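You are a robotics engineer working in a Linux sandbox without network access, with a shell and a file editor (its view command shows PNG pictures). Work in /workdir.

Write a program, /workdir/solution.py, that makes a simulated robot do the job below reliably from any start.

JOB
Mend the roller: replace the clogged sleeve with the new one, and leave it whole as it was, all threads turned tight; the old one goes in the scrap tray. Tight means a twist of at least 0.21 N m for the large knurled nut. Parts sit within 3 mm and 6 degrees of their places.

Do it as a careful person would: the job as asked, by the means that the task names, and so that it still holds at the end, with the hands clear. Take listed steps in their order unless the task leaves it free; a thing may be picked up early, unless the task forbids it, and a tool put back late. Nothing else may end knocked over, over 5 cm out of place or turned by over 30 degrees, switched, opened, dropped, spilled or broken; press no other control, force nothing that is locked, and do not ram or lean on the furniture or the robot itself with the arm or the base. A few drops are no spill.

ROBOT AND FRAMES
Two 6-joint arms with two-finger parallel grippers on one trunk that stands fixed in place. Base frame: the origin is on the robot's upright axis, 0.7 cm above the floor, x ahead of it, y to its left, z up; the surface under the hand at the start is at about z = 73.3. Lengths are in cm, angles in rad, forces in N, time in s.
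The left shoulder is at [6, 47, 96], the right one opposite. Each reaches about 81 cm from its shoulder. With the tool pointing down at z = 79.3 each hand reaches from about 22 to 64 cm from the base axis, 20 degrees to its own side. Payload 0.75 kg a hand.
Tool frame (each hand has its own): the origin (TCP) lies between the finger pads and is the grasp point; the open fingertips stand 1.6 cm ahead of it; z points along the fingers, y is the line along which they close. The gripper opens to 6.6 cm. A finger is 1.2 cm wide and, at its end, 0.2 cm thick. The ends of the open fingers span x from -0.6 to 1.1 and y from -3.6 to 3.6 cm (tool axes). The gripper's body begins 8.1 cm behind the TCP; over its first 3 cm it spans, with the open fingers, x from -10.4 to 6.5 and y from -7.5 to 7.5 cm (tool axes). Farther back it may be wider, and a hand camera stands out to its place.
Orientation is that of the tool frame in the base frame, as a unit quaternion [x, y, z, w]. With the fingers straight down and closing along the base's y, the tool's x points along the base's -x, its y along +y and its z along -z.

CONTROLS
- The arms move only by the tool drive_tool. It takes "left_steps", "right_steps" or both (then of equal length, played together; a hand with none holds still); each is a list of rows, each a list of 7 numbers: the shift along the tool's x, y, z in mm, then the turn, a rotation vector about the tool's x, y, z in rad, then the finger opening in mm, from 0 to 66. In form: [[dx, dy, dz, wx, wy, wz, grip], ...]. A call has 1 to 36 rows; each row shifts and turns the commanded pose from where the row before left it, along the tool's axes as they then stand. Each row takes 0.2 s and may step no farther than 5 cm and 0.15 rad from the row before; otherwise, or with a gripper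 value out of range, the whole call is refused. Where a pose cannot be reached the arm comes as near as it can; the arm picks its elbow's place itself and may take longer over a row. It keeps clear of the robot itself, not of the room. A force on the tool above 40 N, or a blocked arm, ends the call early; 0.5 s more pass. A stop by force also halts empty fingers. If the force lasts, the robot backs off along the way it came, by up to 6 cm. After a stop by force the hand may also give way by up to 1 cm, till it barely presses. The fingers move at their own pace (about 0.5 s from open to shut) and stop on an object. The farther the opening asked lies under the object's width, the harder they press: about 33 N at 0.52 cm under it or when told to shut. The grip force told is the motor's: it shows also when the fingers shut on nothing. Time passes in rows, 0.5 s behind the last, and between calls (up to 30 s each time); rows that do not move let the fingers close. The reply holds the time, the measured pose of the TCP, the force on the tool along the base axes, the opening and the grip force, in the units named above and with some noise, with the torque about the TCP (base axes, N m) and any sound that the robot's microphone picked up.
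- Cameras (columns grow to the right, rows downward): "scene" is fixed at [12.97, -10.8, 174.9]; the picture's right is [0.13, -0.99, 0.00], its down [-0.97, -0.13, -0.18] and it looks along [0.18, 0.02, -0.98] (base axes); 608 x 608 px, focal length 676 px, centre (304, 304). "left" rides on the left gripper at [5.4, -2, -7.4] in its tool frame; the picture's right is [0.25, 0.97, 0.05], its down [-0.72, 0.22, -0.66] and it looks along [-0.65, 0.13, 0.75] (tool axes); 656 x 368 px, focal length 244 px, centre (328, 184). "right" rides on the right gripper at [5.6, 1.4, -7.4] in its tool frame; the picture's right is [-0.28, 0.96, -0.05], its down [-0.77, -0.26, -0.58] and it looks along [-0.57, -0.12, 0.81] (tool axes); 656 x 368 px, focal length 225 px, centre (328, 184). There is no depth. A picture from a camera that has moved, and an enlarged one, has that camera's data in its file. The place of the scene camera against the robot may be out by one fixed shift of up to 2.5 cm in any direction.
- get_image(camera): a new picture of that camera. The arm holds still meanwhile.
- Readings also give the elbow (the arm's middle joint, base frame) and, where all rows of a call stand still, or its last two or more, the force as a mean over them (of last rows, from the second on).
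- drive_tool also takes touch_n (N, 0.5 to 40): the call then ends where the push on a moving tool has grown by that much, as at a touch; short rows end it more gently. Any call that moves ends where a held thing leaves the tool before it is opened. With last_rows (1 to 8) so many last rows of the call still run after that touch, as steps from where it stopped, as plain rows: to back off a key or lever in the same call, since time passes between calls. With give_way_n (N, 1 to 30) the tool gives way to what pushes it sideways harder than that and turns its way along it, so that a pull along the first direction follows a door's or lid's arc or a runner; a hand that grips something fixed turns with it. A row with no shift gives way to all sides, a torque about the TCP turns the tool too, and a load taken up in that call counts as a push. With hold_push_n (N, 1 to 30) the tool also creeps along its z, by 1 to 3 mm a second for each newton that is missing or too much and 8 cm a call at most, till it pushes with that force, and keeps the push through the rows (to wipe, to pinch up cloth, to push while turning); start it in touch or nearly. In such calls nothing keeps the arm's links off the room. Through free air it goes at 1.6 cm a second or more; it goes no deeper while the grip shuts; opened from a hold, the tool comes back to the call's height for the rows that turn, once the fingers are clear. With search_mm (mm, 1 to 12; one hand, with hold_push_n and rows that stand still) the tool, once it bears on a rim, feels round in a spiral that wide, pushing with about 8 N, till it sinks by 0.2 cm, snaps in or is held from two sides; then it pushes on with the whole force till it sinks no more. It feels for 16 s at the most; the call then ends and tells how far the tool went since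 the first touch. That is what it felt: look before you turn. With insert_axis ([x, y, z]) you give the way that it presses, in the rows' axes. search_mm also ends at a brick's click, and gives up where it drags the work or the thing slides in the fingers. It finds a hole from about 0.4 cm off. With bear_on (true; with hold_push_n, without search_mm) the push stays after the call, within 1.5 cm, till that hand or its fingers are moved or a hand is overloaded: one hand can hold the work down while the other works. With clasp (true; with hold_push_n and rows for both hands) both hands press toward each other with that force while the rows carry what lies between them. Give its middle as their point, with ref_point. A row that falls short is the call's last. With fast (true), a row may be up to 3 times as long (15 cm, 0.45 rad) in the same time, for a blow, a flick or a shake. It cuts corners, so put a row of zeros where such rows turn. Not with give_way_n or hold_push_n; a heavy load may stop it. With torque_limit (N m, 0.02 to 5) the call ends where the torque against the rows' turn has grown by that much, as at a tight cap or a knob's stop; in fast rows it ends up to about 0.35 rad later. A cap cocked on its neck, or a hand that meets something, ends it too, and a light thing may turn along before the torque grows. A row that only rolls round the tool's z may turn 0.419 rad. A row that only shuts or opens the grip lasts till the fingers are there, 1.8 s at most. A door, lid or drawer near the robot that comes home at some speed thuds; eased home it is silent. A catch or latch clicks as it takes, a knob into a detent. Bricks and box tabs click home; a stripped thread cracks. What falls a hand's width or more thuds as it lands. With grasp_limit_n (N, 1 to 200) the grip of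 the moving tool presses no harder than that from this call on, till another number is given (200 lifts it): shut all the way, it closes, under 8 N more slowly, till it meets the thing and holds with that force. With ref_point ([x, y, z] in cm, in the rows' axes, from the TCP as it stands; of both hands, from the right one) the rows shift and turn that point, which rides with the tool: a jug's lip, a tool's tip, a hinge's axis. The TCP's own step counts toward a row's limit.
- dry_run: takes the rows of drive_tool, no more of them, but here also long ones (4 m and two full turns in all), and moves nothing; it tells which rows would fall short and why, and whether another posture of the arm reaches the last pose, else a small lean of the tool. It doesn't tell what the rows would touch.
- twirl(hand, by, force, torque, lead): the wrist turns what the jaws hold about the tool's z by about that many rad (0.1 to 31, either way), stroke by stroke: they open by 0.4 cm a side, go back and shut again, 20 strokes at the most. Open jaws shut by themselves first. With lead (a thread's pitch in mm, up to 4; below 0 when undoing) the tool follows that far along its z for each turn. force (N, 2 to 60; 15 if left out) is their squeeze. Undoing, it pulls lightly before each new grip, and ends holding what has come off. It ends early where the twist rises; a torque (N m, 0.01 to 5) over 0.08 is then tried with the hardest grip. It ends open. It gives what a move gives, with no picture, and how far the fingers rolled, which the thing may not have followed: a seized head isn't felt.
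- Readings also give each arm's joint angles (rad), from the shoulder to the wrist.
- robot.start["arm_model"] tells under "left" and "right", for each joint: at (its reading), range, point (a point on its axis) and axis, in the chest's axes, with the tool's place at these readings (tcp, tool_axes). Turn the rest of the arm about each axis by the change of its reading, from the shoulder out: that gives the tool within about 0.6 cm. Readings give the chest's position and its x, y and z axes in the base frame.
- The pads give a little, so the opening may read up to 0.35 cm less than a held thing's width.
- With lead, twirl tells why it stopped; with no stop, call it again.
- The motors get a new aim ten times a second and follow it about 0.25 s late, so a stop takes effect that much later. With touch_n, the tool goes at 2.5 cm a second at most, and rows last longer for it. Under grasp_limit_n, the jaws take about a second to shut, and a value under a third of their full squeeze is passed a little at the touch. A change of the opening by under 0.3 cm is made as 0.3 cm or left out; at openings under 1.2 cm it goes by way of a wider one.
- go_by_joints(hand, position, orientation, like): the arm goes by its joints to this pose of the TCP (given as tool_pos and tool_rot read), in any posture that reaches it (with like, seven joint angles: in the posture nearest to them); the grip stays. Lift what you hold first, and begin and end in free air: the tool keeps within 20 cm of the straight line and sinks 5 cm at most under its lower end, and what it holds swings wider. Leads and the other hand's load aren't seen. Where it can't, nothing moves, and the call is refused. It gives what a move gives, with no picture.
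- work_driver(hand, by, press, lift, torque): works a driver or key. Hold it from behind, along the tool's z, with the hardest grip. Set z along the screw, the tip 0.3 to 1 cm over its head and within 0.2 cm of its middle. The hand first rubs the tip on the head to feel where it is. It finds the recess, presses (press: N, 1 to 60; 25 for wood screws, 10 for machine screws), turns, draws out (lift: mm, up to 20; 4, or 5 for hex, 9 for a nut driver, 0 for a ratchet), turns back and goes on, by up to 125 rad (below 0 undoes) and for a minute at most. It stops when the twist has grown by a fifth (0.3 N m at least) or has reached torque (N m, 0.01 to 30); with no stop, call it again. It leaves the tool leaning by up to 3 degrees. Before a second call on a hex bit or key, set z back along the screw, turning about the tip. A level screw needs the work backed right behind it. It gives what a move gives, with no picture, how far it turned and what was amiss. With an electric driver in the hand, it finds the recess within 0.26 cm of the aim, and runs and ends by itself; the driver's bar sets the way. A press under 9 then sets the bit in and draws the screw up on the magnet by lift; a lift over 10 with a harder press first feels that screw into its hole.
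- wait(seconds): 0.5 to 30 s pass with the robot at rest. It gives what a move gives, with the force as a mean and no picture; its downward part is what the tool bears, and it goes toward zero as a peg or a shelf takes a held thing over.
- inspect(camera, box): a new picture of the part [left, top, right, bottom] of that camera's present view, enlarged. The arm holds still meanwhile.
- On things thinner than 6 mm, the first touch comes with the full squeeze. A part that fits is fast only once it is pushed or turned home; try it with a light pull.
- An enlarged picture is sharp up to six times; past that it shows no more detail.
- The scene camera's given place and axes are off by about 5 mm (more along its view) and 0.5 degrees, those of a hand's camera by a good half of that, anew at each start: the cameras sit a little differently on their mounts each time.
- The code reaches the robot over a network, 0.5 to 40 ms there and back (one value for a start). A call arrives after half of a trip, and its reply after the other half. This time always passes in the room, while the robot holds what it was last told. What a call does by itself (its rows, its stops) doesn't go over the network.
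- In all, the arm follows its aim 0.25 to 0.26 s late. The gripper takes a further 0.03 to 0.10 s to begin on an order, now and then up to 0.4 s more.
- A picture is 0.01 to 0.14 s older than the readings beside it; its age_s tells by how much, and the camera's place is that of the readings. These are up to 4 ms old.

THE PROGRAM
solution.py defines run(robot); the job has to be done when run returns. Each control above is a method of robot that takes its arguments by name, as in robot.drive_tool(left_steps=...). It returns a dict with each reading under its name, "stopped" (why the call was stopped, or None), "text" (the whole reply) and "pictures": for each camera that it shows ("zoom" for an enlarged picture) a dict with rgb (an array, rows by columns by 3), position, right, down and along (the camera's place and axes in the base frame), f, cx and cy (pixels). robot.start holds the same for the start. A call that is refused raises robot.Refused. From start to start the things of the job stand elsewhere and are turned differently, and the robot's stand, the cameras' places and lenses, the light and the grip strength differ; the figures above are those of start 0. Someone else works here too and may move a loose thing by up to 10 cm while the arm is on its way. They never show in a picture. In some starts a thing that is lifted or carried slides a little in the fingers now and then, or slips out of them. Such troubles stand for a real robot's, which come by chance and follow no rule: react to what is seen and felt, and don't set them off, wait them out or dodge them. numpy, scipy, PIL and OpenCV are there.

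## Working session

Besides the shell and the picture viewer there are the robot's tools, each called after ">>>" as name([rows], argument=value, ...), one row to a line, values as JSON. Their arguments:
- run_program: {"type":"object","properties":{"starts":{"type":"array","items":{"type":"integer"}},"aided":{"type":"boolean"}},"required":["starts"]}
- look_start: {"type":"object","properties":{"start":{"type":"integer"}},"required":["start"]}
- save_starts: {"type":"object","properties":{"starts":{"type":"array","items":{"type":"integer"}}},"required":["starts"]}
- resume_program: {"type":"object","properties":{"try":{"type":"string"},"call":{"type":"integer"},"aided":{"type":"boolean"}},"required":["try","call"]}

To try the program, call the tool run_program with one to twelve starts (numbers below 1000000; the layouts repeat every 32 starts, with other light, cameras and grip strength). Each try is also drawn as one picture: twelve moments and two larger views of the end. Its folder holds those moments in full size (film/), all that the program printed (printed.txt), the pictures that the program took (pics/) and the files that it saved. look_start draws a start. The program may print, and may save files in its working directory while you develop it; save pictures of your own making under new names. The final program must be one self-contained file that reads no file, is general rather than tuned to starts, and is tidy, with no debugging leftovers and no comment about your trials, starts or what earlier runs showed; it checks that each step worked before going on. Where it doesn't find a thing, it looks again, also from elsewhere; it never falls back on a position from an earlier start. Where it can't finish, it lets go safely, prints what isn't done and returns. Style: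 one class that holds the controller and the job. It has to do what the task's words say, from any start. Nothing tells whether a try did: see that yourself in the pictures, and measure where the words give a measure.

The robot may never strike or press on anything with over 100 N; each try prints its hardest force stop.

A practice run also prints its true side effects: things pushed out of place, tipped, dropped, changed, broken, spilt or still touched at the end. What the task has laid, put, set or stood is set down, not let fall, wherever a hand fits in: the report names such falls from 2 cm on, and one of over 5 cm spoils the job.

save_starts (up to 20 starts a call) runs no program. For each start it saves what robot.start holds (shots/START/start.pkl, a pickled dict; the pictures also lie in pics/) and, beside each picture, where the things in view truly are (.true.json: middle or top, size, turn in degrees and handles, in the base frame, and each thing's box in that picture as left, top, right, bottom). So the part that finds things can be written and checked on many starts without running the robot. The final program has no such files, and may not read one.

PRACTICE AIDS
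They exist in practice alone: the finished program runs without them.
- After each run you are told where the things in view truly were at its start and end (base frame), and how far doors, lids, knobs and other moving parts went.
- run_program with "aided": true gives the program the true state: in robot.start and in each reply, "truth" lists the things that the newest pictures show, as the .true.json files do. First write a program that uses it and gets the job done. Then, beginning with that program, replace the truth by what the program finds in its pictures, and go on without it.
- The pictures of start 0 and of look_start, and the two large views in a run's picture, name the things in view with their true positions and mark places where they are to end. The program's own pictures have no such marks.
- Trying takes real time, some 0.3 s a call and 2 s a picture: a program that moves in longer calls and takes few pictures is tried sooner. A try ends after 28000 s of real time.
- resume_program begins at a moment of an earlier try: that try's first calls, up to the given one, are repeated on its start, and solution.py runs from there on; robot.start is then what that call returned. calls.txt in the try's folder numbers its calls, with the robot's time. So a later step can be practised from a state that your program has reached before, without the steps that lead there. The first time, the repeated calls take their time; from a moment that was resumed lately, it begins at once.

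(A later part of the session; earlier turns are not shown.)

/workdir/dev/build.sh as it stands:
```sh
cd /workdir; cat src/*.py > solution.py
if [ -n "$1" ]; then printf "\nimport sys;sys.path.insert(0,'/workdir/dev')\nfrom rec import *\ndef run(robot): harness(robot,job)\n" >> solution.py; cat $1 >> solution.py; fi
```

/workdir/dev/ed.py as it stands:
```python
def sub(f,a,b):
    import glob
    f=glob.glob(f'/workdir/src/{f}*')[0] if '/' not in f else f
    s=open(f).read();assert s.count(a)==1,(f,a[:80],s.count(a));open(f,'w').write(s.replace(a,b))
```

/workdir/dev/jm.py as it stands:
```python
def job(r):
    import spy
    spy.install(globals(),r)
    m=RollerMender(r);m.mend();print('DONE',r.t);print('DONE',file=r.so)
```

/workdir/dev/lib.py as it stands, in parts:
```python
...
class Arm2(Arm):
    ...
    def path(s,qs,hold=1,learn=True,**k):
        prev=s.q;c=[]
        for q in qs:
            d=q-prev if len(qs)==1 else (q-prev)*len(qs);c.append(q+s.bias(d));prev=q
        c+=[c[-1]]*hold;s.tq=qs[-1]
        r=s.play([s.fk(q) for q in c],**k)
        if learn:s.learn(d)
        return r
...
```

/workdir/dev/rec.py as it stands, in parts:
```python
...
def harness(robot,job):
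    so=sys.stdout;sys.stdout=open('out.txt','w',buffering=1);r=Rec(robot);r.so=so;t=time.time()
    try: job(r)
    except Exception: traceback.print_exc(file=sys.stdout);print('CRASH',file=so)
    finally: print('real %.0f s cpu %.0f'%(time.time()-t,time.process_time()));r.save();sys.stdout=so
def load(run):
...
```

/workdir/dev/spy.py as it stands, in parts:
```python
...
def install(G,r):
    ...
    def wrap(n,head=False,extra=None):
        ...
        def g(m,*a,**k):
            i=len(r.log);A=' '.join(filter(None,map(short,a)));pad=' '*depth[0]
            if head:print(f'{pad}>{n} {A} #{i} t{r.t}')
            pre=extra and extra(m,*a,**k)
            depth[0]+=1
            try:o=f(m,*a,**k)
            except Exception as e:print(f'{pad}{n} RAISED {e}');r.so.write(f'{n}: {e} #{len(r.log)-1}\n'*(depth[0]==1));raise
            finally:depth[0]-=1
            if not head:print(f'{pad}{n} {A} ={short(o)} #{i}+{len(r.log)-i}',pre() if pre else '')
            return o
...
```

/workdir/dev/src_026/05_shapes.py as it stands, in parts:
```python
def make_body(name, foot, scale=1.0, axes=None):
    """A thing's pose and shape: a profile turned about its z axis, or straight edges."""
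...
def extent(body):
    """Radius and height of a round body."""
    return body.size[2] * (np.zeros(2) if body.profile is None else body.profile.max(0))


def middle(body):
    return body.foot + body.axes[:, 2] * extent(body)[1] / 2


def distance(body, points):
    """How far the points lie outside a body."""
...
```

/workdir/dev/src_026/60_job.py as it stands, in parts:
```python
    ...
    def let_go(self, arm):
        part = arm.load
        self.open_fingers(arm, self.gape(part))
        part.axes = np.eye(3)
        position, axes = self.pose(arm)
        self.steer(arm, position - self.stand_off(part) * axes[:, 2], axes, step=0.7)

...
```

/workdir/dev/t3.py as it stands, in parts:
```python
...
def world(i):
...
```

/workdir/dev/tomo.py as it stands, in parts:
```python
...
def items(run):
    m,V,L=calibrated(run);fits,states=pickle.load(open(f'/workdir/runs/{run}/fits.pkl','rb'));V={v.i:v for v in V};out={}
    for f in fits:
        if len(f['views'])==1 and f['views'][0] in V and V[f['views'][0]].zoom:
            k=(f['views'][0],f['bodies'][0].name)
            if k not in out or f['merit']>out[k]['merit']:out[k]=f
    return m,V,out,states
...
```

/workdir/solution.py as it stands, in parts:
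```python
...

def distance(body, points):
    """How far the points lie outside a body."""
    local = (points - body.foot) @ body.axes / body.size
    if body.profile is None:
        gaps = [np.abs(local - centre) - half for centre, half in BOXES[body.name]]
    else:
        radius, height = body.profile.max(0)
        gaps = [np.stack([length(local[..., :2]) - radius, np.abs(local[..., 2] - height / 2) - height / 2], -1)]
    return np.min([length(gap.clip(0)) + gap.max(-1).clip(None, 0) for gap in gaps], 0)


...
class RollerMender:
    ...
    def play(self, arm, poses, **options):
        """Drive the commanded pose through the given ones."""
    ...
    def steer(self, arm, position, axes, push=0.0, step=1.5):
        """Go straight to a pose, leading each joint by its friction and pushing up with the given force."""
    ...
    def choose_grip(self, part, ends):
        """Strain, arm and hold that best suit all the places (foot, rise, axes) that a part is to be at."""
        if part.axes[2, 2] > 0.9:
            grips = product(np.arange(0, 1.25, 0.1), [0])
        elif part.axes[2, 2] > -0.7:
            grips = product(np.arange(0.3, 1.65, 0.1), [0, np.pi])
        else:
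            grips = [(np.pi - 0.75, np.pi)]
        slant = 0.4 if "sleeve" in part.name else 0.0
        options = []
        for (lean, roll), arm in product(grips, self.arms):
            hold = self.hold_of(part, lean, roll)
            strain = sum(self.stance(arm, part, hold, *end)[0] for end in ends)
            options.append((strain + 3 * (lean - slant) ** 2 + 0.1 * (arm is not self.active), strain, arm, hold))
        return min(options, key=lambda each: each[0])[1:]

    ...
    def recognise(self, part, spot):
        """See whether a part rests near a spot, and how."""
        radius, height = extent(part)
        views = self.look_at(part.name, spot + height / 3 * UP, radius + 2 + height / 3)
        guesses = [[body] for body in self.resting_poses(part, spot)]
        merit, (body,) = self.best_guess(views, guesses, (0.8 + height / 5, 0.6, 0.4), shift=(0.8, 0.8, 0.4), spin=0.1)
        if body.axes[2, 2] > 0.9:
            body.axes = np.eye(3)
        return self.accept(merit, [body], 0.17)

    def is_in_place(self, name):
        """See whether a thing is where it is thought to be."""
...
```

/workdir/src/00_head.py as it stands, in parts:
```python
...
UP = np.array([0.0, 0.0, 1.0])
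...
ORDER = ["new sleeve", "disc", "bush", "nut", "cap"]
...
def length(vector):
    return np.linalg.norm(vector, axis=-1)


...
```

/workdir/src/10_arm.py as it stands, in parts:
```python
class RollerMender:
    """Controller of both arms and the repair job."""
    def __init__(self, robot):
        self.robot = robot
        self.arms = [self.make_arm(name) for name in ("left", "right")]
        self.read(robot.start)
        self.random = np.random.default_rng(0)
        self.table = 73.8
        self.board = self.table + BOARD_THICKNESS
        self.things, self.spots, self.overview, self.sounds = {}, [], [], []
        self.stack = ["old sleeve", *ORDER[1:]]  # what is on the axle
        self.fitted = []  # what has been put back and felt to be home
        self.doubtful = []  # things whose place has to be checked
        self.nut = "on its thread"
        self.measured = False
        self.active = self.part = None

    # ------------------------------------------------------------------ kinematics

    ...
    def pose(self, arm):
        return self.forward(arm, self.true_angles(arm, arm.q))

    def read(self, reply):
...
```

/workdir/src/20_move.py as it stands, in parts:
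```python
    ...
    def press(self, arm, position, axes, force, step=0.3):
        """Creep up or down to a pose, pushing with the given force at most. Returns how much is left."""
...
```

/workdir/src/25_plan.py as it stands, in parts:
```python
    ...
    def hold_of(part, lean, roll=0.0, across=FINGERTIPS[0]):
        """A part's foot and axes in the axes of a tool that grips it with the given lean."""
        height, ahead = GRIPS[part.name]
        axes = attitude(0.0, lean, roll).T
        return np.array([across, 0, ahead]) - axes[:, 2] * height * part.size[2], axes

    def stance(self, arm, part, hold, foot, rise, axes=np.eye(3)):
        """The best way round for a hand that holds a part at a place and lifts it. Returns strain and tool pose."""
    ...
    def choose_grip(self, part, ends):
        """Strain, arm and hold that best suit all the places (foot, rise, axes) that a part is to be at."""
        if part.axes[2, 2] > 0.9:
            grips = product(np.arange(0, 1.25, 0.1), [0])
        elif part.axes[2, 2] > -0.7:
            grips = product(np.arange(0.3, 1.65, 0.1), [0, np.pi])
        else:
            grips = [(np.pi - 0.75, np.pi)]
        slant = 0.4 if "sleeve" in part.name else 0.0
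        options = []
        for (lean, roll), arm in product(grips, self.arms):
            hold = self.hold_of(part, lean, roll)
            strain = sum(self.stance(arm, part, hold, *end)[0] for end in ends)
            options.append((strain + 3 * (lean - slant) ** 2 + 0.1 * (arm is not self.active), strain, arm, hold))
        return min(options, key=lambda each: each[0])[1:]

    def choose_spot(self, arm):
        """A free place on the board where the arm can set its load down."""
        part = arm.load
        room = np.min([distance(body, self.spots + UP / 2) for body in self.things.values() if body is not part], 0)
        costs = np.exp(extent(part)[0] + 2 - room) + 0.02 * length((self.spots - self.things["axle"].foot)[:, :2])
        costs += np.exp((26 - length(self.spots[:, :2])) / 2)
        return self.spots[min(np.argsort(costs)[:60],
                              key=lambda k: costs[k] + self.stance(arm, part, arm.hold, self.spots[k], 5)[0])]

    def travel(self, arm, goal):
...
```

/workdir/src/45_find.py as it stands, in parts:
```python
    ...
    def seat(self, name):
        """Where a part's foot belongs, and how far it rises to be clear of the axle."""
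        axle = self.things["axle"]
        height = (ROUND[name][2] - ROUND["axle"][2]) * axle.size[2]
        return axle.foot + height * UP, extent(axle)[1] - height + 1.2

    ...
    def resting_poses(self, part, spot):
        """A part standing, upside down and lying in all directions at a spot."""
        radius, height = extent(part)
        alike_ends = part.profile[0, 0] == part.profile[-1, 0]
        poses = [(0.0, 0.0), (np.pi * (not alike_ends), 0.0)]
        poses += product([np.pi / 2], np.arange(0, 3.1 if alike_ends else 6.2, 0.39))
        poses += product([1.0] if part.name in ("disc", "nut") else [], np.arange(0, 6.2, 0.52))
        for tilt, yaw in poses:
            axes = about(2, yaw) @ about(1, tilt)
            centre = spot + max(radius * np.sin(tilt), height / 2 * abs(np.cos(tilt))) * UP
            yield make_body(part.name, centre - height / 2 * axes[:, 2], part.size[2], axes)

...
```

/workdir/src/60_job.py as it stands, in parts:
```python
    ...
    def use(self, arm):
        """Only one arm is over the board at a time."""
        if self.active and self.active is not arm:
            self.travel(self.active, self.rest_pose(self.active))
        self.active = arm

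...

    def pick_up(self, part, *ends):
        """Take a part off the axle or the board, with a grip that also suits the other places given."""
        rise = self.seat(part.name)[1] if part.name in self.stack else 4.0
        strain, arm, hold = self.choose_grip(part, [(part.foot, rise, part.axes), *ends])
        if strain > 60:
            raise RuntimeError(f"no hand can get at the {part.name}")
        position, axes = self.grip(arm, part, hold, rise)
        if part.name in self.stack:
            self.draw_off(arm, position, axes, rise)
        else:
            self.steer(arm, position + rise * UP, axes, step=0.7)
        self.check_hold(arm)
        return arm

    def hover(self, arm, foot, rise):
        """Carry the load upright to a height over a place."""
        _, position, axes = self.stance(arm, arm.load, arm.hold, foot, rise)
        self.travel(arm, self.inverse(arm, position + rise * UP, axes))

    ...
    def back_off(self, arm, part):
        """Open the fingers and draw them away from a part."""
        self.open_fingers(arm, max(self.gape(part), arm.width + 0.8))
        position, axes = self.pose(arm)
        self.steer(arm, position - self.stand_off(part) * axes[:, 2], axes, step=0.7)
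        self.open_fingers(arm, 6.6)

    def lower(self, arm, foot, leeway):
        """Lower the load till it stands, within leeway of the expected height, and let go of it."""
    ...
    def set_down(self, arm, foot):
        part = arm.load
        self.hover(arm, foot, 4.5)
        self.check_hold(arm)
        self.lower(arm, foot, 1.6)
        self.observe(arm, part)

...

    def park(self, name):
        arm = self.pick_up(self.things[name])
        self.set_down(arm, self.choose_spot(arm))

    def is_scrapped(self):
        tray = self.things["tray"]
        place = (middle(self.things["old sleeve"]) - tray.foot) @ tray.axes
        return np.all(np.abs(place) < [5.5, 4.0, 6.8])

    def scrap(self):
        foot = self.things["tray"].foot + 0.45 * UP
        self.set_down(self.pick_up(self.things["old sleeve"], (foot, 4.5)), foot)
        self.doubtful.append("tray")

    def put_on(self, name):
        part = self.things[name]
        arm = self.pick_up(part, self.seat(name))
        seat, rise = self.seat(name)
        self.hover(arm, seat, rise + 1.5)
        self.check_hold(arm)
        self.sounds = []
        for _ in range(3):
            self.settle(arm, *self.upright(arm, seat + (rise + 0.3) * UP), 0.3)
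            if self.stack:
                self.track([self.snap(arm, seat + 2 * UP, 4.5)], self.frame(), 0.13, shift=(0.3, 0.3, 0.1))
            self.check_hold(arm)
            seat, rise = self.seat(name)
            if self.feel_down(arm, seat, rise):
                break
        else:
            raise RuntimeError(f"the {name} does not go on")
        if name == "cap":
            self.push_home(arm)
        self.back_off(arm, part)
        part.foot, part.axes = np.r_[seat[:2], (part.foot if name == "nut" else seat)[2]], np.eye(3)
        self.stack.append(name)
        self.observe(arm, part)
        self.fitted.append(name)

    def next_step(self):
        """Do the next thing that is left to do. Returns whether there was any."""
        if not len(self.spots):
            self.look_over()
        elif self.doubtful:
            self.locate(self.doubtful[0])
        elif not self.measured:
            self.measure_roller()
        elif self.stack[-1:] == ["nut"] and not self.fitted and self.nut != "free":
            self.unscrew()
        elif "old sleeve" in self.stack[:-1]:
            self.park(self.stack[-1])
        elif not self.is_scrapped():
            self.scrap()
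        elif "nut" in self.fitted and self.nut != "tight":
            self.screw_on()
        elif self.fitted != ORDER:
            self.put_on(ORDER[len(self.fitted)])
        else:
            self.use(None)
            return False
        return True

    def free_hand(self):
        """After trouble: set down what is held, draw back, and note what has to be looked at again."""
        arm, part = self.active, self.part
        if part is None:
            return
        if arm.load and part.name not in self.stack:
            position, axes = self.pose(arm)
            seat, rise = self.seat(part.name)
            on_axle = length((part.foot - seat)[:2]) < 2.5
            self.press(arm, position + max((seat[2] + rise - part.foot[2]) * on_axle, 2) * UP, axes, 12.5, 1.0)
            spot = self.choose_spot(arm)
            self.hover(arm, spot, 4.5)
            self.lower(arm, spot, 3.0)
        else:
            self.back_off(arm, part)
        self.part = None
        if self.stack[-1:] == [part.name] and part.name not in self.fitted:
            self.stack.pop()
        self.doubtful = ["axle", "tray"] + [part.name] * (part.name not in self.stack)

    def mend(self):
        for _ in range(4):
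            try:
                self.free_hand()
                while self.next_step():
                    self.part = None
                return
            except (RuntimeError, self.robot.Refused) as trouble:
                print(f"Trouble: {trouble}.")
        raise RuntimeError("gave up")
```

```bash
cd /workdir && python3 - <<'E'
import sys;sys.path.insert(0,'dev')
from ed import sub
sub('25_',"""            grips = product(np.arange(0.3, 1.65, 0.1), [0, np.pi])
        else:
            grips = [(np.pi - 0.75, np.pi)]""","""            grips = product(np.arange(0.1, 1.65, 0.05), [0, np.pi])
        else:
            grips = [(np.pi - 0.8, np.pi)]""")
sub('25_','''    def choose_spot(self, arm):
        """A free place on the board where the arm can set its load down."""
        part = arm.load
        room = np.min([distance(body, self.spots + UP / 2) for body in self.things.values() if body is not part], 0)
        costs = np.exp(extent(part)[0] + 2 - room) + 0.02 * length((self.spots - self.things["axle"].foot)[:, :2])
        costs += np.exp((26 - length(self.spots[:, :2])) / 2)
        return self.spots[min(np.argsort(costs)[:60],
                              key=lambda k: costs[k] + self.stance(arm, part, arm.hold, self.spots[k], 5)[0])]
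''','''    def crowding(self, part):
        """How ill each free place suits a part: near things, far from the axle, or close to the robot."""
        room = np.min([distance(body, self.spots + UP / 2) for body in self.things.values() if body is not part], 0)
        return (np.exp(extent(part)[0] + 2 - room) + 0.02 * length((self.spots - self.things["axle"].foot)[:, :2])
                + np.exp((26 - length(self.spots[:, :2])) / 2))

    def choose_spot(self, arm):
        """A free place on the board where the arm can set its load down."""
        costs = self.crowding(arm.load)
        return self.spots[min(np.argsort(costs)[:60],
                              key=lambda k: costs[k] + self.stance(arm, arm.load, arm.hold, self.spots[k], 5)[0])]
''')
sub('45_',"""        poses = [(0.0, 0.0), (np.pi * (not alike_ends), 0.0)]
        poses += product([np.pi / 2], np.arange(0, 3.1 if alike_ends else 6.2, 0.39))""",
"""        poses = [(0.0, 0.0), (np.pi * (not alike_ends), 0.0)]
        poses += product([np.pi / 2], 1.77 + np.arange(0, 3.1 if alike_ends else 6.2, 0.39))""")
sub('60_','''    def park(self, name):
        arm = self.pick_up(self.things[name])
        self.set_down(arm, self.choose_spot(arm))
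''','''    def park(self, name):
        """Stand a part on a free place of the board. One that is upside down is laid on its side first."""
        part = self.things[name]
        if part.axes[2, 2] < -0.7:
            return self.tip_over(part)
        ends = [] if part.axes[2, 2] > 0.9 else [(self.spots[self.crowding(part).argmin()], 4.5)]
        arm = self.pick_up(part, *ends)
        self.set_down(arm, self.choose_spot(arm))

    def tip_over(self, part):
        """Take a part with the hand leaning one way, and lay it down with the hand leaning the other."""
        arm = self.pick_up(part)
        axes = self.hold_of(part, 0.6, np.pi)[1]
        radius, height = extent(part)
        arm.hold = arm.hold[0] + height / 2 * arm.hold[1][:, 2] - radius * axes[:, 2], axes
        spot = self.choose_spot(arm)
        self.hover(arm, spot, 4.5)
        self.lower(arm, spot, 1.6)
        self.doubtful.append(part.name)

    def strays(self):
        """Parts that are still needed and have fallen over or into the tray."""
        return [name for name in ORDER if name not in self.stack
                and (self.things[name].axes[2, 2] < 0.9 or distance(self.things["tray"], middle(self.things[name])) < 0)]
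''')
sub('60_','''        part = self.things[name]
        arm = self.pick_up(part, self.seat(name))
''','''        part = self.things[name]
        arm = self.fetch(part, self.seat(name))
''')
sub('60_','''self.set_down(self.pick_up(self.things["old sleeve"], (foot, 4.5)), foot)''','''self.set_down(self.fetch(self.things["old sleeve"], (foot, 4.5)), foot)''')
sub('60_','''    def pick_up(self, part, *ends):
        """Take a part off the axle or the board, with a grip that also suits the other places given."""
        rise = self.seat(part.name)[1] if part.name in self.stack else 4.0
        strain, arm, hold = self.choose_grip(part, [(part.foot, rise, part.axes), *ends])
''','''    def whereabouts(self, part):
        """A part's foot, how far it has to rise from there, and its axes."""
        return part.foot, self.seat(part.name)[1] if part.name in self.stack else 4.0, part.axes

    def fetch(self, part, end):
        """Pick up a part for a place; where no grip suits both, by way of a stop on the board."""
        if self.choose_grip(part, [self.whereabouts(part), end])[0] > 12:
            self.park(part.name)
        return self.pick_up(part, end)

    def pick_up(self, part, *ends):
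        """Take a part off the axle or the board, with a grip that also suits the other places given."""
        rise = self.whereabouts(part)[1]
        strain, arm, hold = self.choose_grip(part, [self.whereabouts(part), *ends])
''')
sub('60_','''        elif self.stack[-1:] == ["nut"] and not self.fitted''','''        elif self.strays():
            self.park(self.strays()[0])
        elif self.stack[-1:] == ["nut"] and not self.fitted''')
s=open('src/60_job.py').read()
s=s[:s.index('    def mend(self):')]+'''    def attempt(self, action, *arguments):
        """Run an action and tell of trouble. Returns its result, or None."""
        try:
            return action(*arguments)
        except (RuntimeError, ValueError, cv2.error, self.robot.Refused) as trouble:
            print(f"Trouble: {trouble}.")
            self.troubles += 1

    def mend(self):
        for _ in range(120):
            if self.attempt(self.next_step):
                return print("The roller is mended, and the old sleeve is in the scrap tray.")
            if self.troubles > 11:
                break
        for _ in range(3):
            if self.part:
                self.attempt(self.free_hand)
        if self.part:
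            self.attempt(self.let_go)
        self.attempt(self.use, None)
        undone = [f"fit the {name}" for name in ORDER[len(self.fitted):]] + ["tighten the nut"] * (self.nut != "tight")
        undone += ["scrap the old sleeve"] * (not self.measured or not self.is_scrapped())
        print("Not done:", ", ".join(undone) or "draw the hands back")


def run(robot):
    RollerMender(robot).mend()
'''
open('src/60_job.py','w').write(s)
sub('60_','''        """Do the next thing that is left to do. Returns whether there was any."""
        if not len(self.spots):''','''        """Do the next thing that is left to do. Returns True when all is done."""
        if self.part:
            self.free_hand()
        elif not len(self.spots):''')
sub('60_','''            self.use(None)
            return False
        return True
''','''            self.use(None)
            return True
        self.part = None
''')
sub('60_','''        if part is None:
            return
''','')
sub('60_','''        self.part = None
        if self.stack[-1:] == [part.name]''','''        self.part = None
        if self.stack[-1:] == [part.name]''')
sub('60_','''    def attempt(self''','''    def let_go(self):
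        """Lower the load onto whatever lies under it and open the fingers."""
        arm = self.active
        position, axes = self.pose(arm)
        if arm.load:
            self.press(arm, np.r_[position[:2], self.table], axes, 5, 0.6)
        self.back_off(arm, self.part)

    def attempt(self''')
sub('10_','''        self.measured = False
        self.active = self.part = None''','''        self.measured = False
        self.active = None  # the arm over the board
        self.part = None  # what it is busy with
        self.troubles = 0''')
sub('dev/spy.py',"r.so.write(f'{n}: {e} #{len(r.log)-1}\\n'*(depth[0]==1))","r.so.write(f'{n}: {e} #{len(r.log)-1}\\n'*(depth[0]==1));isinstance(e,RuntimeError) or __import__('traceback').print_exc(file=__import__('sys').stdout)")
sub('dev/rec.py',"print('real %.0f s cpu %.0f'%(time.time()-t,time.process_time()))","print('real %.0f s cpu %.0f rss %d'%(time.time()-t,time.process_time(),__import__('resource').getrusage(0).ru_maxrss/1024))")
open('dev/jm.py','w').write("""def job(r):
    import spy
    spy.install(globals(),r)
    m=RollerMender(r);m.mend();print('END',m.fitted==ORDER,m.troubles,file=r.so)
""")
E
sh dev/build.sh dev/jm.py; cat dev/off.py; cat > dev/t4.py <<'E'
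import sys;sys.path.insert(0,'dev')
__name__='x';exec(open('dev/t3.py').read())
rg=np.random.default_rng(1);import collections;R=collections.defaultdict(list)
for i in range(0,32,2):
    m,b,s=world(i)
    for n in ('cap','nut','bush','disc','old sleeve'):m.things.pop(n)
    m.spots=np.array([[x,y,m.board] for x in range(26,50,2) for y in range(-20,20,2)],float)
    for n in('cap','nut','bush','disc','old sleeve'):
        while True:
            spot=np.r_[b[:2]+rg.normal(size=2)*9,m.board];p=make_body(n,spot,s)
            if spot[0]>22 and min(distance(t,spot+.5*UP) for t in m.things.values())>extent(p)[0]+extent(p)[1]/3:break
        P=list(m.resting_poses(p,spot))
        for kind,q in (('flip',P[1]),('side',P[rg.integers(2,len(P))])):
            if kind=='flip' and n not in('nut','disc'):continue
            m.things[n]=q
            E=[(q.foot,4,q.axes)]+([(m.spots[m.crowding(q).argmin()],4.5)] if kind=='side' else [])
            R[n,kind].append(m.choose_grip(q,E)[0]);del m.things[n]
for k,v in R.items():print(k,np.sort(v).clip(0,999).round().astype(int))
E
export OMP_NUM_THREADS=1 OPENBLAS_NUM_THREADS=1; time python3 dev/t4.py
```

```text
import pickle,types,glob,sys,time
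sys.path.insert(0,'/workdir/dev')
from rec import load
exec(compile(''.join(open(f).read() for f in sorted(glob.glob('/workdir/src/*.py'))),'/workdir/solution.py','exec'))
def truth(L,upto=None):
    T={}
    for n,k,d in L[:upto]:
        for t in d.get('truth') or []:
            nm=t['name']
            if nm=='blue end disc' and t['tilt']<20 and 78.5<t['centre'][2]<82.5: nm='lower disc'
            T[nm]=t
    return T
def views(run):
    L=load(run);m=RollerMender(types.SimpleNamespace(start=L[0][2]));V=[]
    for i,(n,k,d) in enumerate(L):
        if 'left_tool_pos' in d:m.read(d)
        if n in('get_image','inspect') and k['camera']!='scene':
            V.append(m.make_view(m.arms[k['camera']=='right'],next(iter(d['pictures'].values()))));V[-1].i=i;V[-1].zoom=n=='inspect'
    return m,V,L
def mont(ims,cols,fn='/workdir/dev/m.png',sc=1):
    h=max(i.shape[0] for i in ims);w=max(i.shape[1] for i in ims);W=np.zeros((h*-(-len(ims)//cols),w*cols,3),np.uint8)
    for k,i in enumerate(ims): W[h*(k//cols):,w*(k%cols):][:i.shape[0],:i.shape[1]]=i if i.ndim==3 else i[...,None]
    cv2.imwrite(fn,cv2.resize(W,None,fx=sc,fy=sc,interpolation=cv2.INTER_AREA)[...,::-1])
def gam(im,g=.55): return (255*(im/255.)**g).astype(np.uint8)
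def calibrated(r):
    m,V,L=views(r);m.table,A=pickle.load(open(f'/workdir/runs/{r}/cal.pkl','rb'))
    for a,x in zip(m.arms,A):a.flaws,a.camera_shift,a.camera_turn=x
    m.locate_views(V);return m,V,L
def draw(m,v,bodies,size=300,g=.7,crop=True,pad=1.25):
    P=m.outline_in_sight(v,bodies)[0]
    if len(P)<10:return None
    p=project(v,P);c=(p.min(0)+p.max(0))/2;k=size/(np.ptp(p,axis=0).max()*pad+10)
    M=np.array([[k,0,size/2-k*c[0]],[0,k,size/2-k*c[1]]]);im=cv2.warpAffine(gam(v.rgb,g),M,(size,size),flags=cv2.INTER_CUBIC)
    for x,y in np.rint(p*k+M[:,2]).astype(int):im[y,x]=(0,255,0)
    return im
('cap', 'side') [  2   2   3   4   5  19  25  34  45 409 421 722 818 859 999 999]
('nut', 'flip') [  2   2   2   2   2   2   3   3   3   3   3   4   5  17  72 112]
('nut', 'side') [  1   1   2   3   3   5   6   6   7   7   8   8  11  25  38 999]
('bush', 'side') [  2   2   4   4   5   6   7  22  29  31 142 177 421 457 999 999]
('disc', 'flip') [  2   2   2   2   2   2   2   2   2   2   2   2   3   3  10 179]
('disc', 'side') [  0   1   1   1   1   2   2   2   2   2   2   3   3   6  33 268]
('old sleeve', 'side') [  1   1   1   1   1   1   2   2   5   5   7   8   9  25  40 999]
real	2m22.827s
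user	2m11.344s
sys	0m10.833s
```

```bash
cd /workdir && python3 - <<'E'
import sys;sys.path.insert(0,'dev')
from ed import sub
sub('25_',"""        if part.axes[2, 2] > 0.9:
            grips = product(np.arange(0, 1.25, 0.1), [0])
        elif part.axes[2, 2] > -0.7:
            grips = product(np.arange(0.1, 1.65, 0.05), [0, np.pi])
        else:
            grips = [(np.pi - 0.8, np.pi)]
        slant = 0.4 if "sleeve" in part.name else 0.0
""","""        if stands(part):
            slant, grips = 0.4 * ("sleeve" in part.name), product(np.arange(0, 1.25, 0.1), [0])
        elif len(ends) > 1:
            slant, grips = 0.7, product(np.arange(0.1, 1.65, 0.05), [0, np.pi])
        else:
            slant, grips = np.pi / 2, product(np.arange(0.94, 2.4, 0.1), [np.pi])
""")
sub('05_','''def distance(body''','''def stands(body):
    return body.axes[2, 2] > 0.9


def distance(body''')
sub('45_',"if body.axes[2, 2] > 0.9:","if stands(body):")
sub('60_','''        """Stand a part on a free place of the board. One that is upside down is laid on its side first."""
        part = self.things[name]
        if part.axes[2, 2] < -0.7:
            return self.tip_over(part)
        ends = [] if part.axes[2, 2] > 0.9 else [(self.spots[self.crowding(part).argmin()], 4.5)]
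''','''        """Stand a part on a free place of the board."""
        part = self.things[name]
        ends = [] if stands(part) else [(self.spots[self.crowding(part).argmin()], 4.5)]
        if ends and self.choose_grip(part, [self.whereabouts(part), *ends])[0] > 15:
            self.lay_ready(part)
''')
sub('60_','''    def tip_over(self, part):
        """Take a part with the hand leaning one way, and lay it down with the hand leaning the other."""
        arm = self.pick_up(part)
        axes = self.hold_of(part, 0.6, np.pi)[1]
''','''    def lay_ready(self, part):
        """Lay a fallen part on its side with its top toward the arm, from where it can be stood up."""
        arm = self.pick_up(part)
        axes = self.hold_of(part, min(np.arcsin(arm.hold[1][2, 2]), 0.6), np.pi)[1]
''')
sub('60_','''        self.lower(arm, spot, 1.6)
        self.doubtful.append(part.name)
''','''        self.lower(arm, spot, 1.6)
        if not self.is_in_place(part.name):
            raise RuntimeError(f"the {part.name} is not where it was laid")
''')
sub('60_',"(self.things[name].axes[2, 2] < 0.9 or","(not stands(self.things[name]) or")
sub('dev/spy.py',"tip_over","lay_ready")
open('dev/jd.py','w').write('''def job(r):
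    """drop test: lets each part fall once in mid carry"""
    import spy
    C=RollerMender;hv=C.hover;done=set();rg=np.random.default_rng(int(abs(r.start['left_tool_pos'][0])*1000))
    def hover(m,arm,foot,rise):
        n=arm.load.name
        if n not in done:
            done.add(n);p,a=m.pose(arm);_,g,ga=m.stance(arm,arm.load,arm.hold,foot,rise)
            u=rg.uniform(.5,1);g=p+u*(g-p);g[2]=p[2];m.steer(arm,g,a)
            if u>.75:m.steer(arm,g-rg.uniform(0,.7)*(arm.load.foot[2]-m.board)*UP,a)
            print('DROP',n,arm.load.foot);arm.opening=66.;m.play(arm,[arm.sent]*4);arm.opening=0.;m.play(arm,[arm.sent]*4)
        hv(m,arm,foot,rise)
    C.hover=hover
    def stop(m,n):raise SystemExit
    C.put_on=stop
    spy.install(globals(),r)
    m=C(r);m.troubles=-10
    try:m.mend()
    except SystemExit:print('ALL PARKED',file=r.so)
''')
E
sh dev/build.sh dev/jm.py; python3 -c "import ast;ast.parse(open('/workdir/solution.py').read())"
```

```text
(no output)
```

>>> run_program(starts=[0,1,2,4,5,6,7,8,10,11], aided=true)

```text
start 0: the program ran to its end; ended at 1102 s after 929 calls; force stops 0; side effects: none; picture: runs/028_start0/film.png
truly, at the start (base frame, cm): new sleeve middle [39.5, -22.4, 79.1], turned -85.0 degrees; blue end disc middle [37.2, -2.4, 88.6], turned -86.0 degrees; steel bush middle [37.2, -2.4, 90.2], turned -86.0 degrees; large knurled nut middle [37.2, -2.4, 92.0], turned 149.0 degrees; black tip cap middle [37.2, -2.4, 94.1], turned -86.0 degrees; clogged sleeve middle [37.2, -2.4, 83.9], turned -86.0 degrees; scrap top [26.4, -21.8, 74.7], turned 86.0 degrees; paint roller frame middle [36.7, 5.1, 84.1], turned -86.0 degrees; scrap tray middle [26.4, -21.8, 75.5], turned 86.0 degrees; roller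 job board middle [34.2, -5.0, 73.8], turned -93.0 degrees; roller leaflet middle [68.9, -6.6, 86.6], turned -79.0 degrees
truly, at the end (base frame, cm): blue end disc middle [36.7, -2.6, 79.2], turned -88.0 degrees; new sleeve middle [36.7, -2.5, 83.9], turned -64.0 degrees; blue end disc middle [36.7, -2.6, 88.6], turned -87.0 degrees; steel bush middle [36.6, -2.6, 90.2], turned -82.0 degrees; large knurled nut middle [36.6, -2.7, 91.8], turned -80.0 degrees; black tip cap middle [36.6, -2.7, 94.1], turned -87.0 degrees; clogged sleeve middle [26.4, -21.8, 79.5], turned -94.0 degrees; scrap top [26.4, -21.8, 74.7], turned 86.0 degrees
END True 0

start 1: the program ran to its end; ended at 1116 s after 940 calls; force stops 0; side effects: none; picture: runs/028_start1/film.png
truly, at the start (base frame, cm): blue end disc middle [46.5, 6.9, 79.6], turned -41.0 degrees; new sleeve middle [46.9, 20.6, 79.5], turned 96.0 degrees; blue end disc middle [46.5, 6.9, 89.3], turned -41.0 degrees; steel bush middle [46.5, 6.9, 91.0], turned -41.0 degrees; large knurled nut middle [46.5, 6.9, 92.7], turned -1.0 degrees; black tip cap middle [46.5, 6.9, 94.9], turned -41.0 degrees; clogged sleeve middle [46.5, 6.9, 84.5], turned -41.0 degrees; scrap top [47.6, -16.7, 75.0], turned 130.0 degrees; paint roller frame middle [40.7, 12.0, 84.7], turned -41.0 degrees; roller job board middle [42.2, 2.4, 74.2], turned -50.0 degrees; scrap tray middle [47.6, -16.7, 75.8], turned 130.0 degrees; roller leaflet middle [67.5, 23.3, 87.0], turned -48.0 degrees
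truly, at the end (base frame, cm): blue end disc middle [46.4, 6.8, 79.6], turned -41.0 degrees; new sleeve middle [46.4, 6.8, 84.5], turned 82.0 degrees; blue end disc middle [46.4, 6.9, 89.3], turned -39.0 degrees; steel bush middle [46.4, 7.0, 91.0], turned -42.0 degrees; large knurled nut middle [46.4, 6.9, 92.6], turned 69.0 degrees; black tip cap middle [46.4, 6.9, 94.9], turned -40.0 degrees; clogged sleeve middle [47.8, -16.4, 79.9], turned -160.0 degrees; scrap top [47.6, -16.7, 75.0], turned 130.0 degrees
END True 0

start 2: the program ran to its end; ended at 1316 s after 1082 calls; force stops 0; side effects: none; picture: runs/028_start2/film.png
truly, at the start (base frame, cm): blue end disc middle [39.7, 1.8, 79.9], turned -79.0 degrees; new sleeve middle [45.0, -8.1, 79.8], turned 89.0 degrees; blue end disc middle [39.7, 1.8, 89.5], turned -79.0 degrees; steel bush middle [39.7, 1.8, 91.2], turned -79.0 degrees; large knurled nut middle [39.7, 1.8, 92.8], turned -79.0 degrees; black tip cap middle [39.7, 1.8, 95.1], turned -79.0 degrees; clogged sleeve middle [39.7, 1.8, 84.7], turned -79.0 degrees; scrap top [26.4, -20.7, 75.3], turned 87.0 degrees; paint roller frame middle [38.2, 9.2, 85.0], turned -79.0 degrees; scrap tray middle [26.4, -20.7, 76.1], turned 87.0 degrees; roller job board middle [32.9, -1.6, 74.4], turned -90.0 degrees; roller leaflet middle [64.0, 7.0, 87.3], turned -88.0 degrees
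truly, at the end (base frame, cm): blue end disc middle [39.9, 1.7, 79.9], turned -78.0 degrees; new sleeve middle [40.0, 1.7, 84.7], turned 103.0 degrees; blue end disc middle [39.9, 1.6, 89.5], turned -75.0 degrees; steel bush middle [39.9, 1.6, 91.2], turned -77.0 degrees; large knurled nut middle [39.9, 1.6, 92.7], turned -105.0 degrees; black tip cap middle [39.9, 1.6, 95.1], turned -82.0 degrees; clogged sleeve middle [26.5, -20.5, 80.2], turned -63.0 degrees; scrap top [26.4, -20.7, 75.3], turned 87.0 degrees
END True 0

start 4: the program ran to its end; ended at 1146 s after 930 calls; force stops 0; side effects: none; picture: runs/028_start4/film.png
truly, at the start (base frame, cm): new sleeve middle [48.0, -21.4, 80.2], turned -70.0 degrees; blue end disc middle [40.5, -9.8, 89.8], turned -88.0 degrees; steel bush middle [40.5, -9.8, 91.5], turned -88.0 degrees; large knurled nut middle [40.5, -9.8, 93.0], turned -88.0 degrees; black tip cap middle [40.5, -9.8, 95.3], turned -88.0 degrees; clogged sleeve middle [40.5, -9.8, 85.1], turned -88.0 degrees; scrap top [28.2, -28.0, 75.8], turned 176.0 degrees; paint roller frame middle [40.2, -2.3, 85.3], turned -88.0 degrees; scrap tray middle [28.2, -28.0, 76.7], turned 176.0 degrees; roller job board middle [35.6, -9.1, 75.0], turned -93.0 degrees
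truly, at the end (base frame, cm): blue end disc middle [40.2, -9.8, 80.3], turned -89.0 degrees; new sleeve middle [40.3, -9.8, 85.1], turned -28.0 degrees; blue end disc middle [40.2, -9.8, 89.8], turned -8.0 degrees; steel bush middle [40.2, -9.8, 91.5], turned -84.0 degrees; large knurled nut middle [40.2, -9.8, 93.0], turned -168.0 degrees; black tip cap middle [40.2, -9.8, 95.3], turned -87.0 degrees; clogged sleeve middle [28.4, -28.1, 80.7], turned -104.0 degrees; scrap top [28.3, -28.0, 75.8], turned 176.0 degrees; scrap tray middle [28.3, -28.0, 76.7], turned 176.0 degrees
END True 0

start 5: the program ran to its end; ended at 1277 s after 992 calls; force stops 0; side effects: none; picture: runs/028_start5/film.png
truly, at the start (base frame, cm): blue end disc middle [40.5, 12.9, 79.8], turned -93.0 degrees; new sleeve middle [46.5, -5.1, 79.7], turned 143.0 degrees; blue end disc middle [40.5, 12.9, 89.8], turned -93.0 degrees; steel bush middle [40.5, 12.9, 91.6], turned -93.0 degrees; large knurled nut middle [40.5, 12.9, 93.2], turned -93.0 degrees; black tip cap middle [40.5, 12.9, 95.6], turned -93.0 degrees; clogged sleeve middle [40.5, 12.9, 84.8], turned -93.0 degrees; scrap top [29.2, -8.4, 75.0], turned 86.0 degrees; paint roller frame middle [40.9, 20.8, 85.1], turned -93.0 degrees; roller job board middle [36.5, 10.8, 74.1], turned -87.0 degrees
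truly, at the end (base frame, cm): blue end disc middle [39.9, 12.9, 79.8], turned -95.0 degrees; new sleeve middle [40.0, 12.8, 84.8], turned 142.0 degrees; blue end disc middle [39.9, 12.8, 89.8], turned -93.0 degrees; steel bush middle [39.9, 12.9, 91.6], turned -107.0 degrees; large knurled nut middle [39.9, 12.9, 93.2], turned -107.0 degrees; black tip cap middle [39.9, 12.9, 95.6], turned -84.0 degrees; clogged sleeve middle [29.2, -8.4, 80.1], turned -110.0 degrees; scrap top [29.2, -8.4, 75.0], turned 86.0 degrees
END True 0

start 6: the program ran to its end; ended at 2115 s after 1811 calls; force stops 0; side effects: none; picture: runs/028_start6/film.png
truly, at the start (base frame, cm): blue end disc middle [36.4, 3.9, 80.0], turned -93.0 degrees; new sleeve middle [41.8, -12.4, 79.9], turned 100.0 degrees; blue end disc middle [36.4, 3.9, 90.0], turned -93.0 degrees; steel bush middle [36.4, 3.9, 91.7], turned -93.0 degrees; large knurled nut middle [36.4, 3.9, 93.3], turned -93.0 degrees; black tip cap middle [36.4, 3.9, 95.7], turned -93.0 degrees; clogged sleeve middle [36.4, 3.9, 85.0], turned -93.0 degrees; scrap top [27.2, -16.8, 75.2], turned 78.0 degrees; paint roller frame middle [36.8, 11.8, 85.2], turned -93.0 degrees; scrap tray middle [27.2, -16.8, 76.0], turned 78.0 degrees; roller job board middle [33.8, 1.5, 74.3], turned -93.0 degrees
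truly, at the end (base frame, cm): blue end disc middle [36.4, 3.7, 80.0], turned -92.0 degrees; new sleeve middle [36.3, 3.6, 85.0], turned 125.0 degrees; blue end disc middle [36.3, 3.7, 89.9], turned -146.0 degrees; steel bush middle [36.3, 3.7, 91.7], turned -104.0 degrees; large knurled nut middle [36.3, 3.7, 93.3], turned -143.0 degrees; black tip cap middle [24.0, 21.1, 75.7], turned -100.0 degrees; clogged sleeve middle [27.2, -16.9, 80.3], turned -108.0 degrees; scrap top [27.3, -16.8, 75.2], turned 78.0 degrees
put_on: the new sleeve is not where it was #523
put_on: the fingers missed the cap #1113
park: it found no way there; nothing moved #1173
park: it found no way there; nothing moved #1238
park: it found no way there; nothing moved #1300
park: it found no way there; nothing moved #1367
park: it found no way there; nothing moved #1438
park: it found no way there; nothing moved #1512
park: it found no way there; nothing moved #1580
park: it found no way there; nothing moved #1651
park: it found no way there; nothing moved #1722
park: it found no way there; nothing moved #1793
END False 12

start 7: the program ran to its end; ended at 1143 s after 975 calls; force stops 0; side effects: none; picture: runs/028_start7/film.png
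truly, at the start (base frame, cm): blue end disc middle [41.8, -2.3, 79.3], turned -95.0 degrees; new sleeve middle [49.9, -32.0, 79.2], turned 159.0 degrees; blue end disc middle [41.8, -2.3, 89.1], turned -95.0 degrees; steel bush middle [41.8, -2.3, 90.8], turned -95.0 degrees; large knurled nut middle [41.8, -2.3, 92.4], turned -95.0 degrees; black tip cap middle [41.8, -2.3, 94.8], turned -95.0 degrees; clogged sleeve middle [41.8, -2.3, 84.2], turned -95.0 degrees; scrap top [28.0, -28.6, 74.6], turned -80.0 degrees; paint roller frame middle [42.5, 5.4, 84.5], turned -95.0 degrees; scrap tray middle [28.0, -28.6, 75.4], turned -80.0 degrees; roller job board middle [37.7, -7.1, 73.8], turned -89.0 degrees
truly, at the end (base frame, cm): blue end disc middle [41.7, -2.4, 79.3], turned -95.0 degrees; new sleeve middle [41.7, -2.3, 84.2], turned -172.0 degrees; blue end disc middle [41.8, -2.3, 89.1], turned -95.0 degrees; steel bush middle [41.8, -2.3, 90.8], turned -101.0 degrees; large knurled nut middle [41.8, -2.4, 92.4], turned -176.0 degrees; black tip cap middle [41.8, -2.4, 94.8], turned -97.0 degrees; clogged sleeve middle [28.3, -28.2, 79.6], turned -118.0 degrees; scrap top [28.1, -28.5, 74.6], turned -80.0 degrees
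END True 0

start 8: the program ran to its end; ended at 1101 s after 916 calls; force stops 0; side effects: none; picture: runs/028_start8/film.png
truly, at the start (base frame, cm): new sleeve middle [43.4, -23.2, 80.7], turned -2.0 degrees; blue end disc middle [37.2, 1.3, 90.6], turned -88.0 degrees; steel bush middle [37.2, 1.3, 92.4], turned -88.0 degrees; large knurled nut middle [37.2, 1.3, 94.2], turned -105.0 degrees; black tip cap middle [37.2, 1.3, 96.3], turned -88.0 degrees; clogged sleeve middle [37.2, 1.3, 85.7], turned -88.0 degrees; scrap top [30.0, -14.7, 76.0], turned 165.0 degrees; paint roller frame middle [36.9, 9.2, 86.0], turned -88.0 degrees; scrap tray middle [30.0, -14.7, 76.8], turned 165.0 degrees; roller job board middle [32.1, -2.0, 75.2], turned -93.0 degrees
truly, at the end (base frame, cm): new sleeve middle [37.1, 1.3, 85.7], turned 27.0 degrees; blue end disc middle [37.1, 1.3, 90.6], turned -80.0 degrees; steel bush middle [37.1, 1.4, 92.3], turned -91.0 degrees; large knurled nut middle [37.1, 1.3, 94.0], turned 29.0 degrees; black tip cap middle [37.1, 1.3, 96.3], turned -94.0 degrees; clogged sleeve middle [30.1, -15.0, 81.0], turned -94.0 degrees; scrap top [30.0, -14.7, 76.0], turned 165.0 degrees
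END True 0

start 10: the program ran to its end; ended at 1159 s after 964 calls; force stops 0; side effects: none; picture: runs/028_start10/film.png
truly, at the start (base frame, cm): blue end disc middle [46.7, 11.0, 80.7], turned -77.0 degrees; new sleeve middle [54.3, -9.5, 80.6], turned -96.0 degrees; blue end disc middle [46.7, 11.0, 91.1], turned -77.0 degrees; steel bush middle [46.7, 11.0, 93.0], turned -77.0 degrees; large knurled nut middle [46.7, 11.0, 94.7], turned -77.0 degrees; black tip cap middle [46.7, 11.0, 97.2], turned -77.0 degrees; clogged sleeve middle [46.7, 11.0, 85.9], turned -77.0 degrees; scrap top [33.6, -12.5, 75.7], turned 92.0 degrees; scrap tray middle [33.6, -12.5, 76.5], turned 92.0 degrees; paint roller frame middle [44.9, 19.0, 86.2], turned -77.0 degrees; roller job board middle [41.0, 6.3, 74.8], turned -88.0 degrees
truly, at the end (base frame, cm): blue end disc middle [46.5, 10.8, 80.7], turned -80.0 degrees; new sleeve middle [46.4, 10.8, 85.9], turned -148.0 degrees; blue end disc middle [46.5, 10.8, 91.1], turned -78.0 degrees; steel bush middle [46.5, 10.9, 92.9], turned -70.0 degrees; large knurled nut middle [46.5, 10.9, 94.6], turned 17.0 degrees; black tip cap middle [46.5, 10.9, 97.2], turned -75.0 degrees; clogged sleeve middle [33.7, -12.5, 81.0], turned -99.0 degrees; scrap top [33.6, -12.5, 75.7], turned 92.0 degrees
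END True 0

start 11: the program ran to its end; ended at 1438 s after 1311 calls; force stops 0; side effects: none; picture: runs/028_start11/film.png
truly, at the start (base frame, cm): blue end disc middle [35.7, 1.0, 80.0], turned -86.0 degrees; new sleeve middle [45.0, -20.4, 79.9], turned 101.0 degrees; blue end disc middle [35.7, 1.0, 90.2], turned -86.0 degrees; steel bush middle [35.7, 1.0, 92.0], turned -86.0 degrees; large knurled nut middle [35.7, 1.0, 93.8], turned -119.0 degrees; black tip cap middle [35.7, 1.0, 96.2], turned -86.0 degrees; clogged sleeve middle [35.7, 1.0, 85.1], turned -86.0 degrees; scrap top [32.3, -13.9, 75.0], turned 148.0 degrees; paint roller frame middle [35.2, 9.1, 85.4], turned -86.0 degrees; scrap tray middle [32.3, -13.9, 75.9], turned 148.0 degrees; roller job board middle [32.4, -2.7, 74.2], turned -86.0 degrees
truly, at the end (base frame, cm): blue end disc middle [35.8, 1.0, 80.0], turned -85.0 degrees; new sleeve middle [35.8, 1.1, 85.1], turned 125.0 degrees; blue end disc middle [35.8, 1.1, 90.2], turned -76.0 degrees; steel bush middle [23.5, 15.0, 75.2], turned -83.0 degrees; large knurled nut middle [23.6, 22.9, 75.7], turned -138.0 degrees; black tip cap middle [45.0, 14.7, 75.6], turned -63.0 degrees; clogged sleeve middle [32.3, -14.0, 80.3], turned -86.0 degrees; scrap top [32.3, -13.9, 75.0], turned 148.0 degrees
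park: the bush slipped out of the fingers #304
put_on: the left hand is held up #714
put_on: it found no way there; nothing moved #773
put_on: it found no way there; nothing moved #832
put_on: it found no way there; nothing moved #890
put_on: it found no way there; nothing moved #948
put_on: it found no way there; nothing moved #1000
put_on: it found no way there; nothing moved #1058
put_on: it found no way there; nothing moved #1120
put_on: it found no way there; nothing moved #1180
put_on: it found no way there; nothing moved #1237
put_on: it found no way there; nothing moved #1295
END False 12
```

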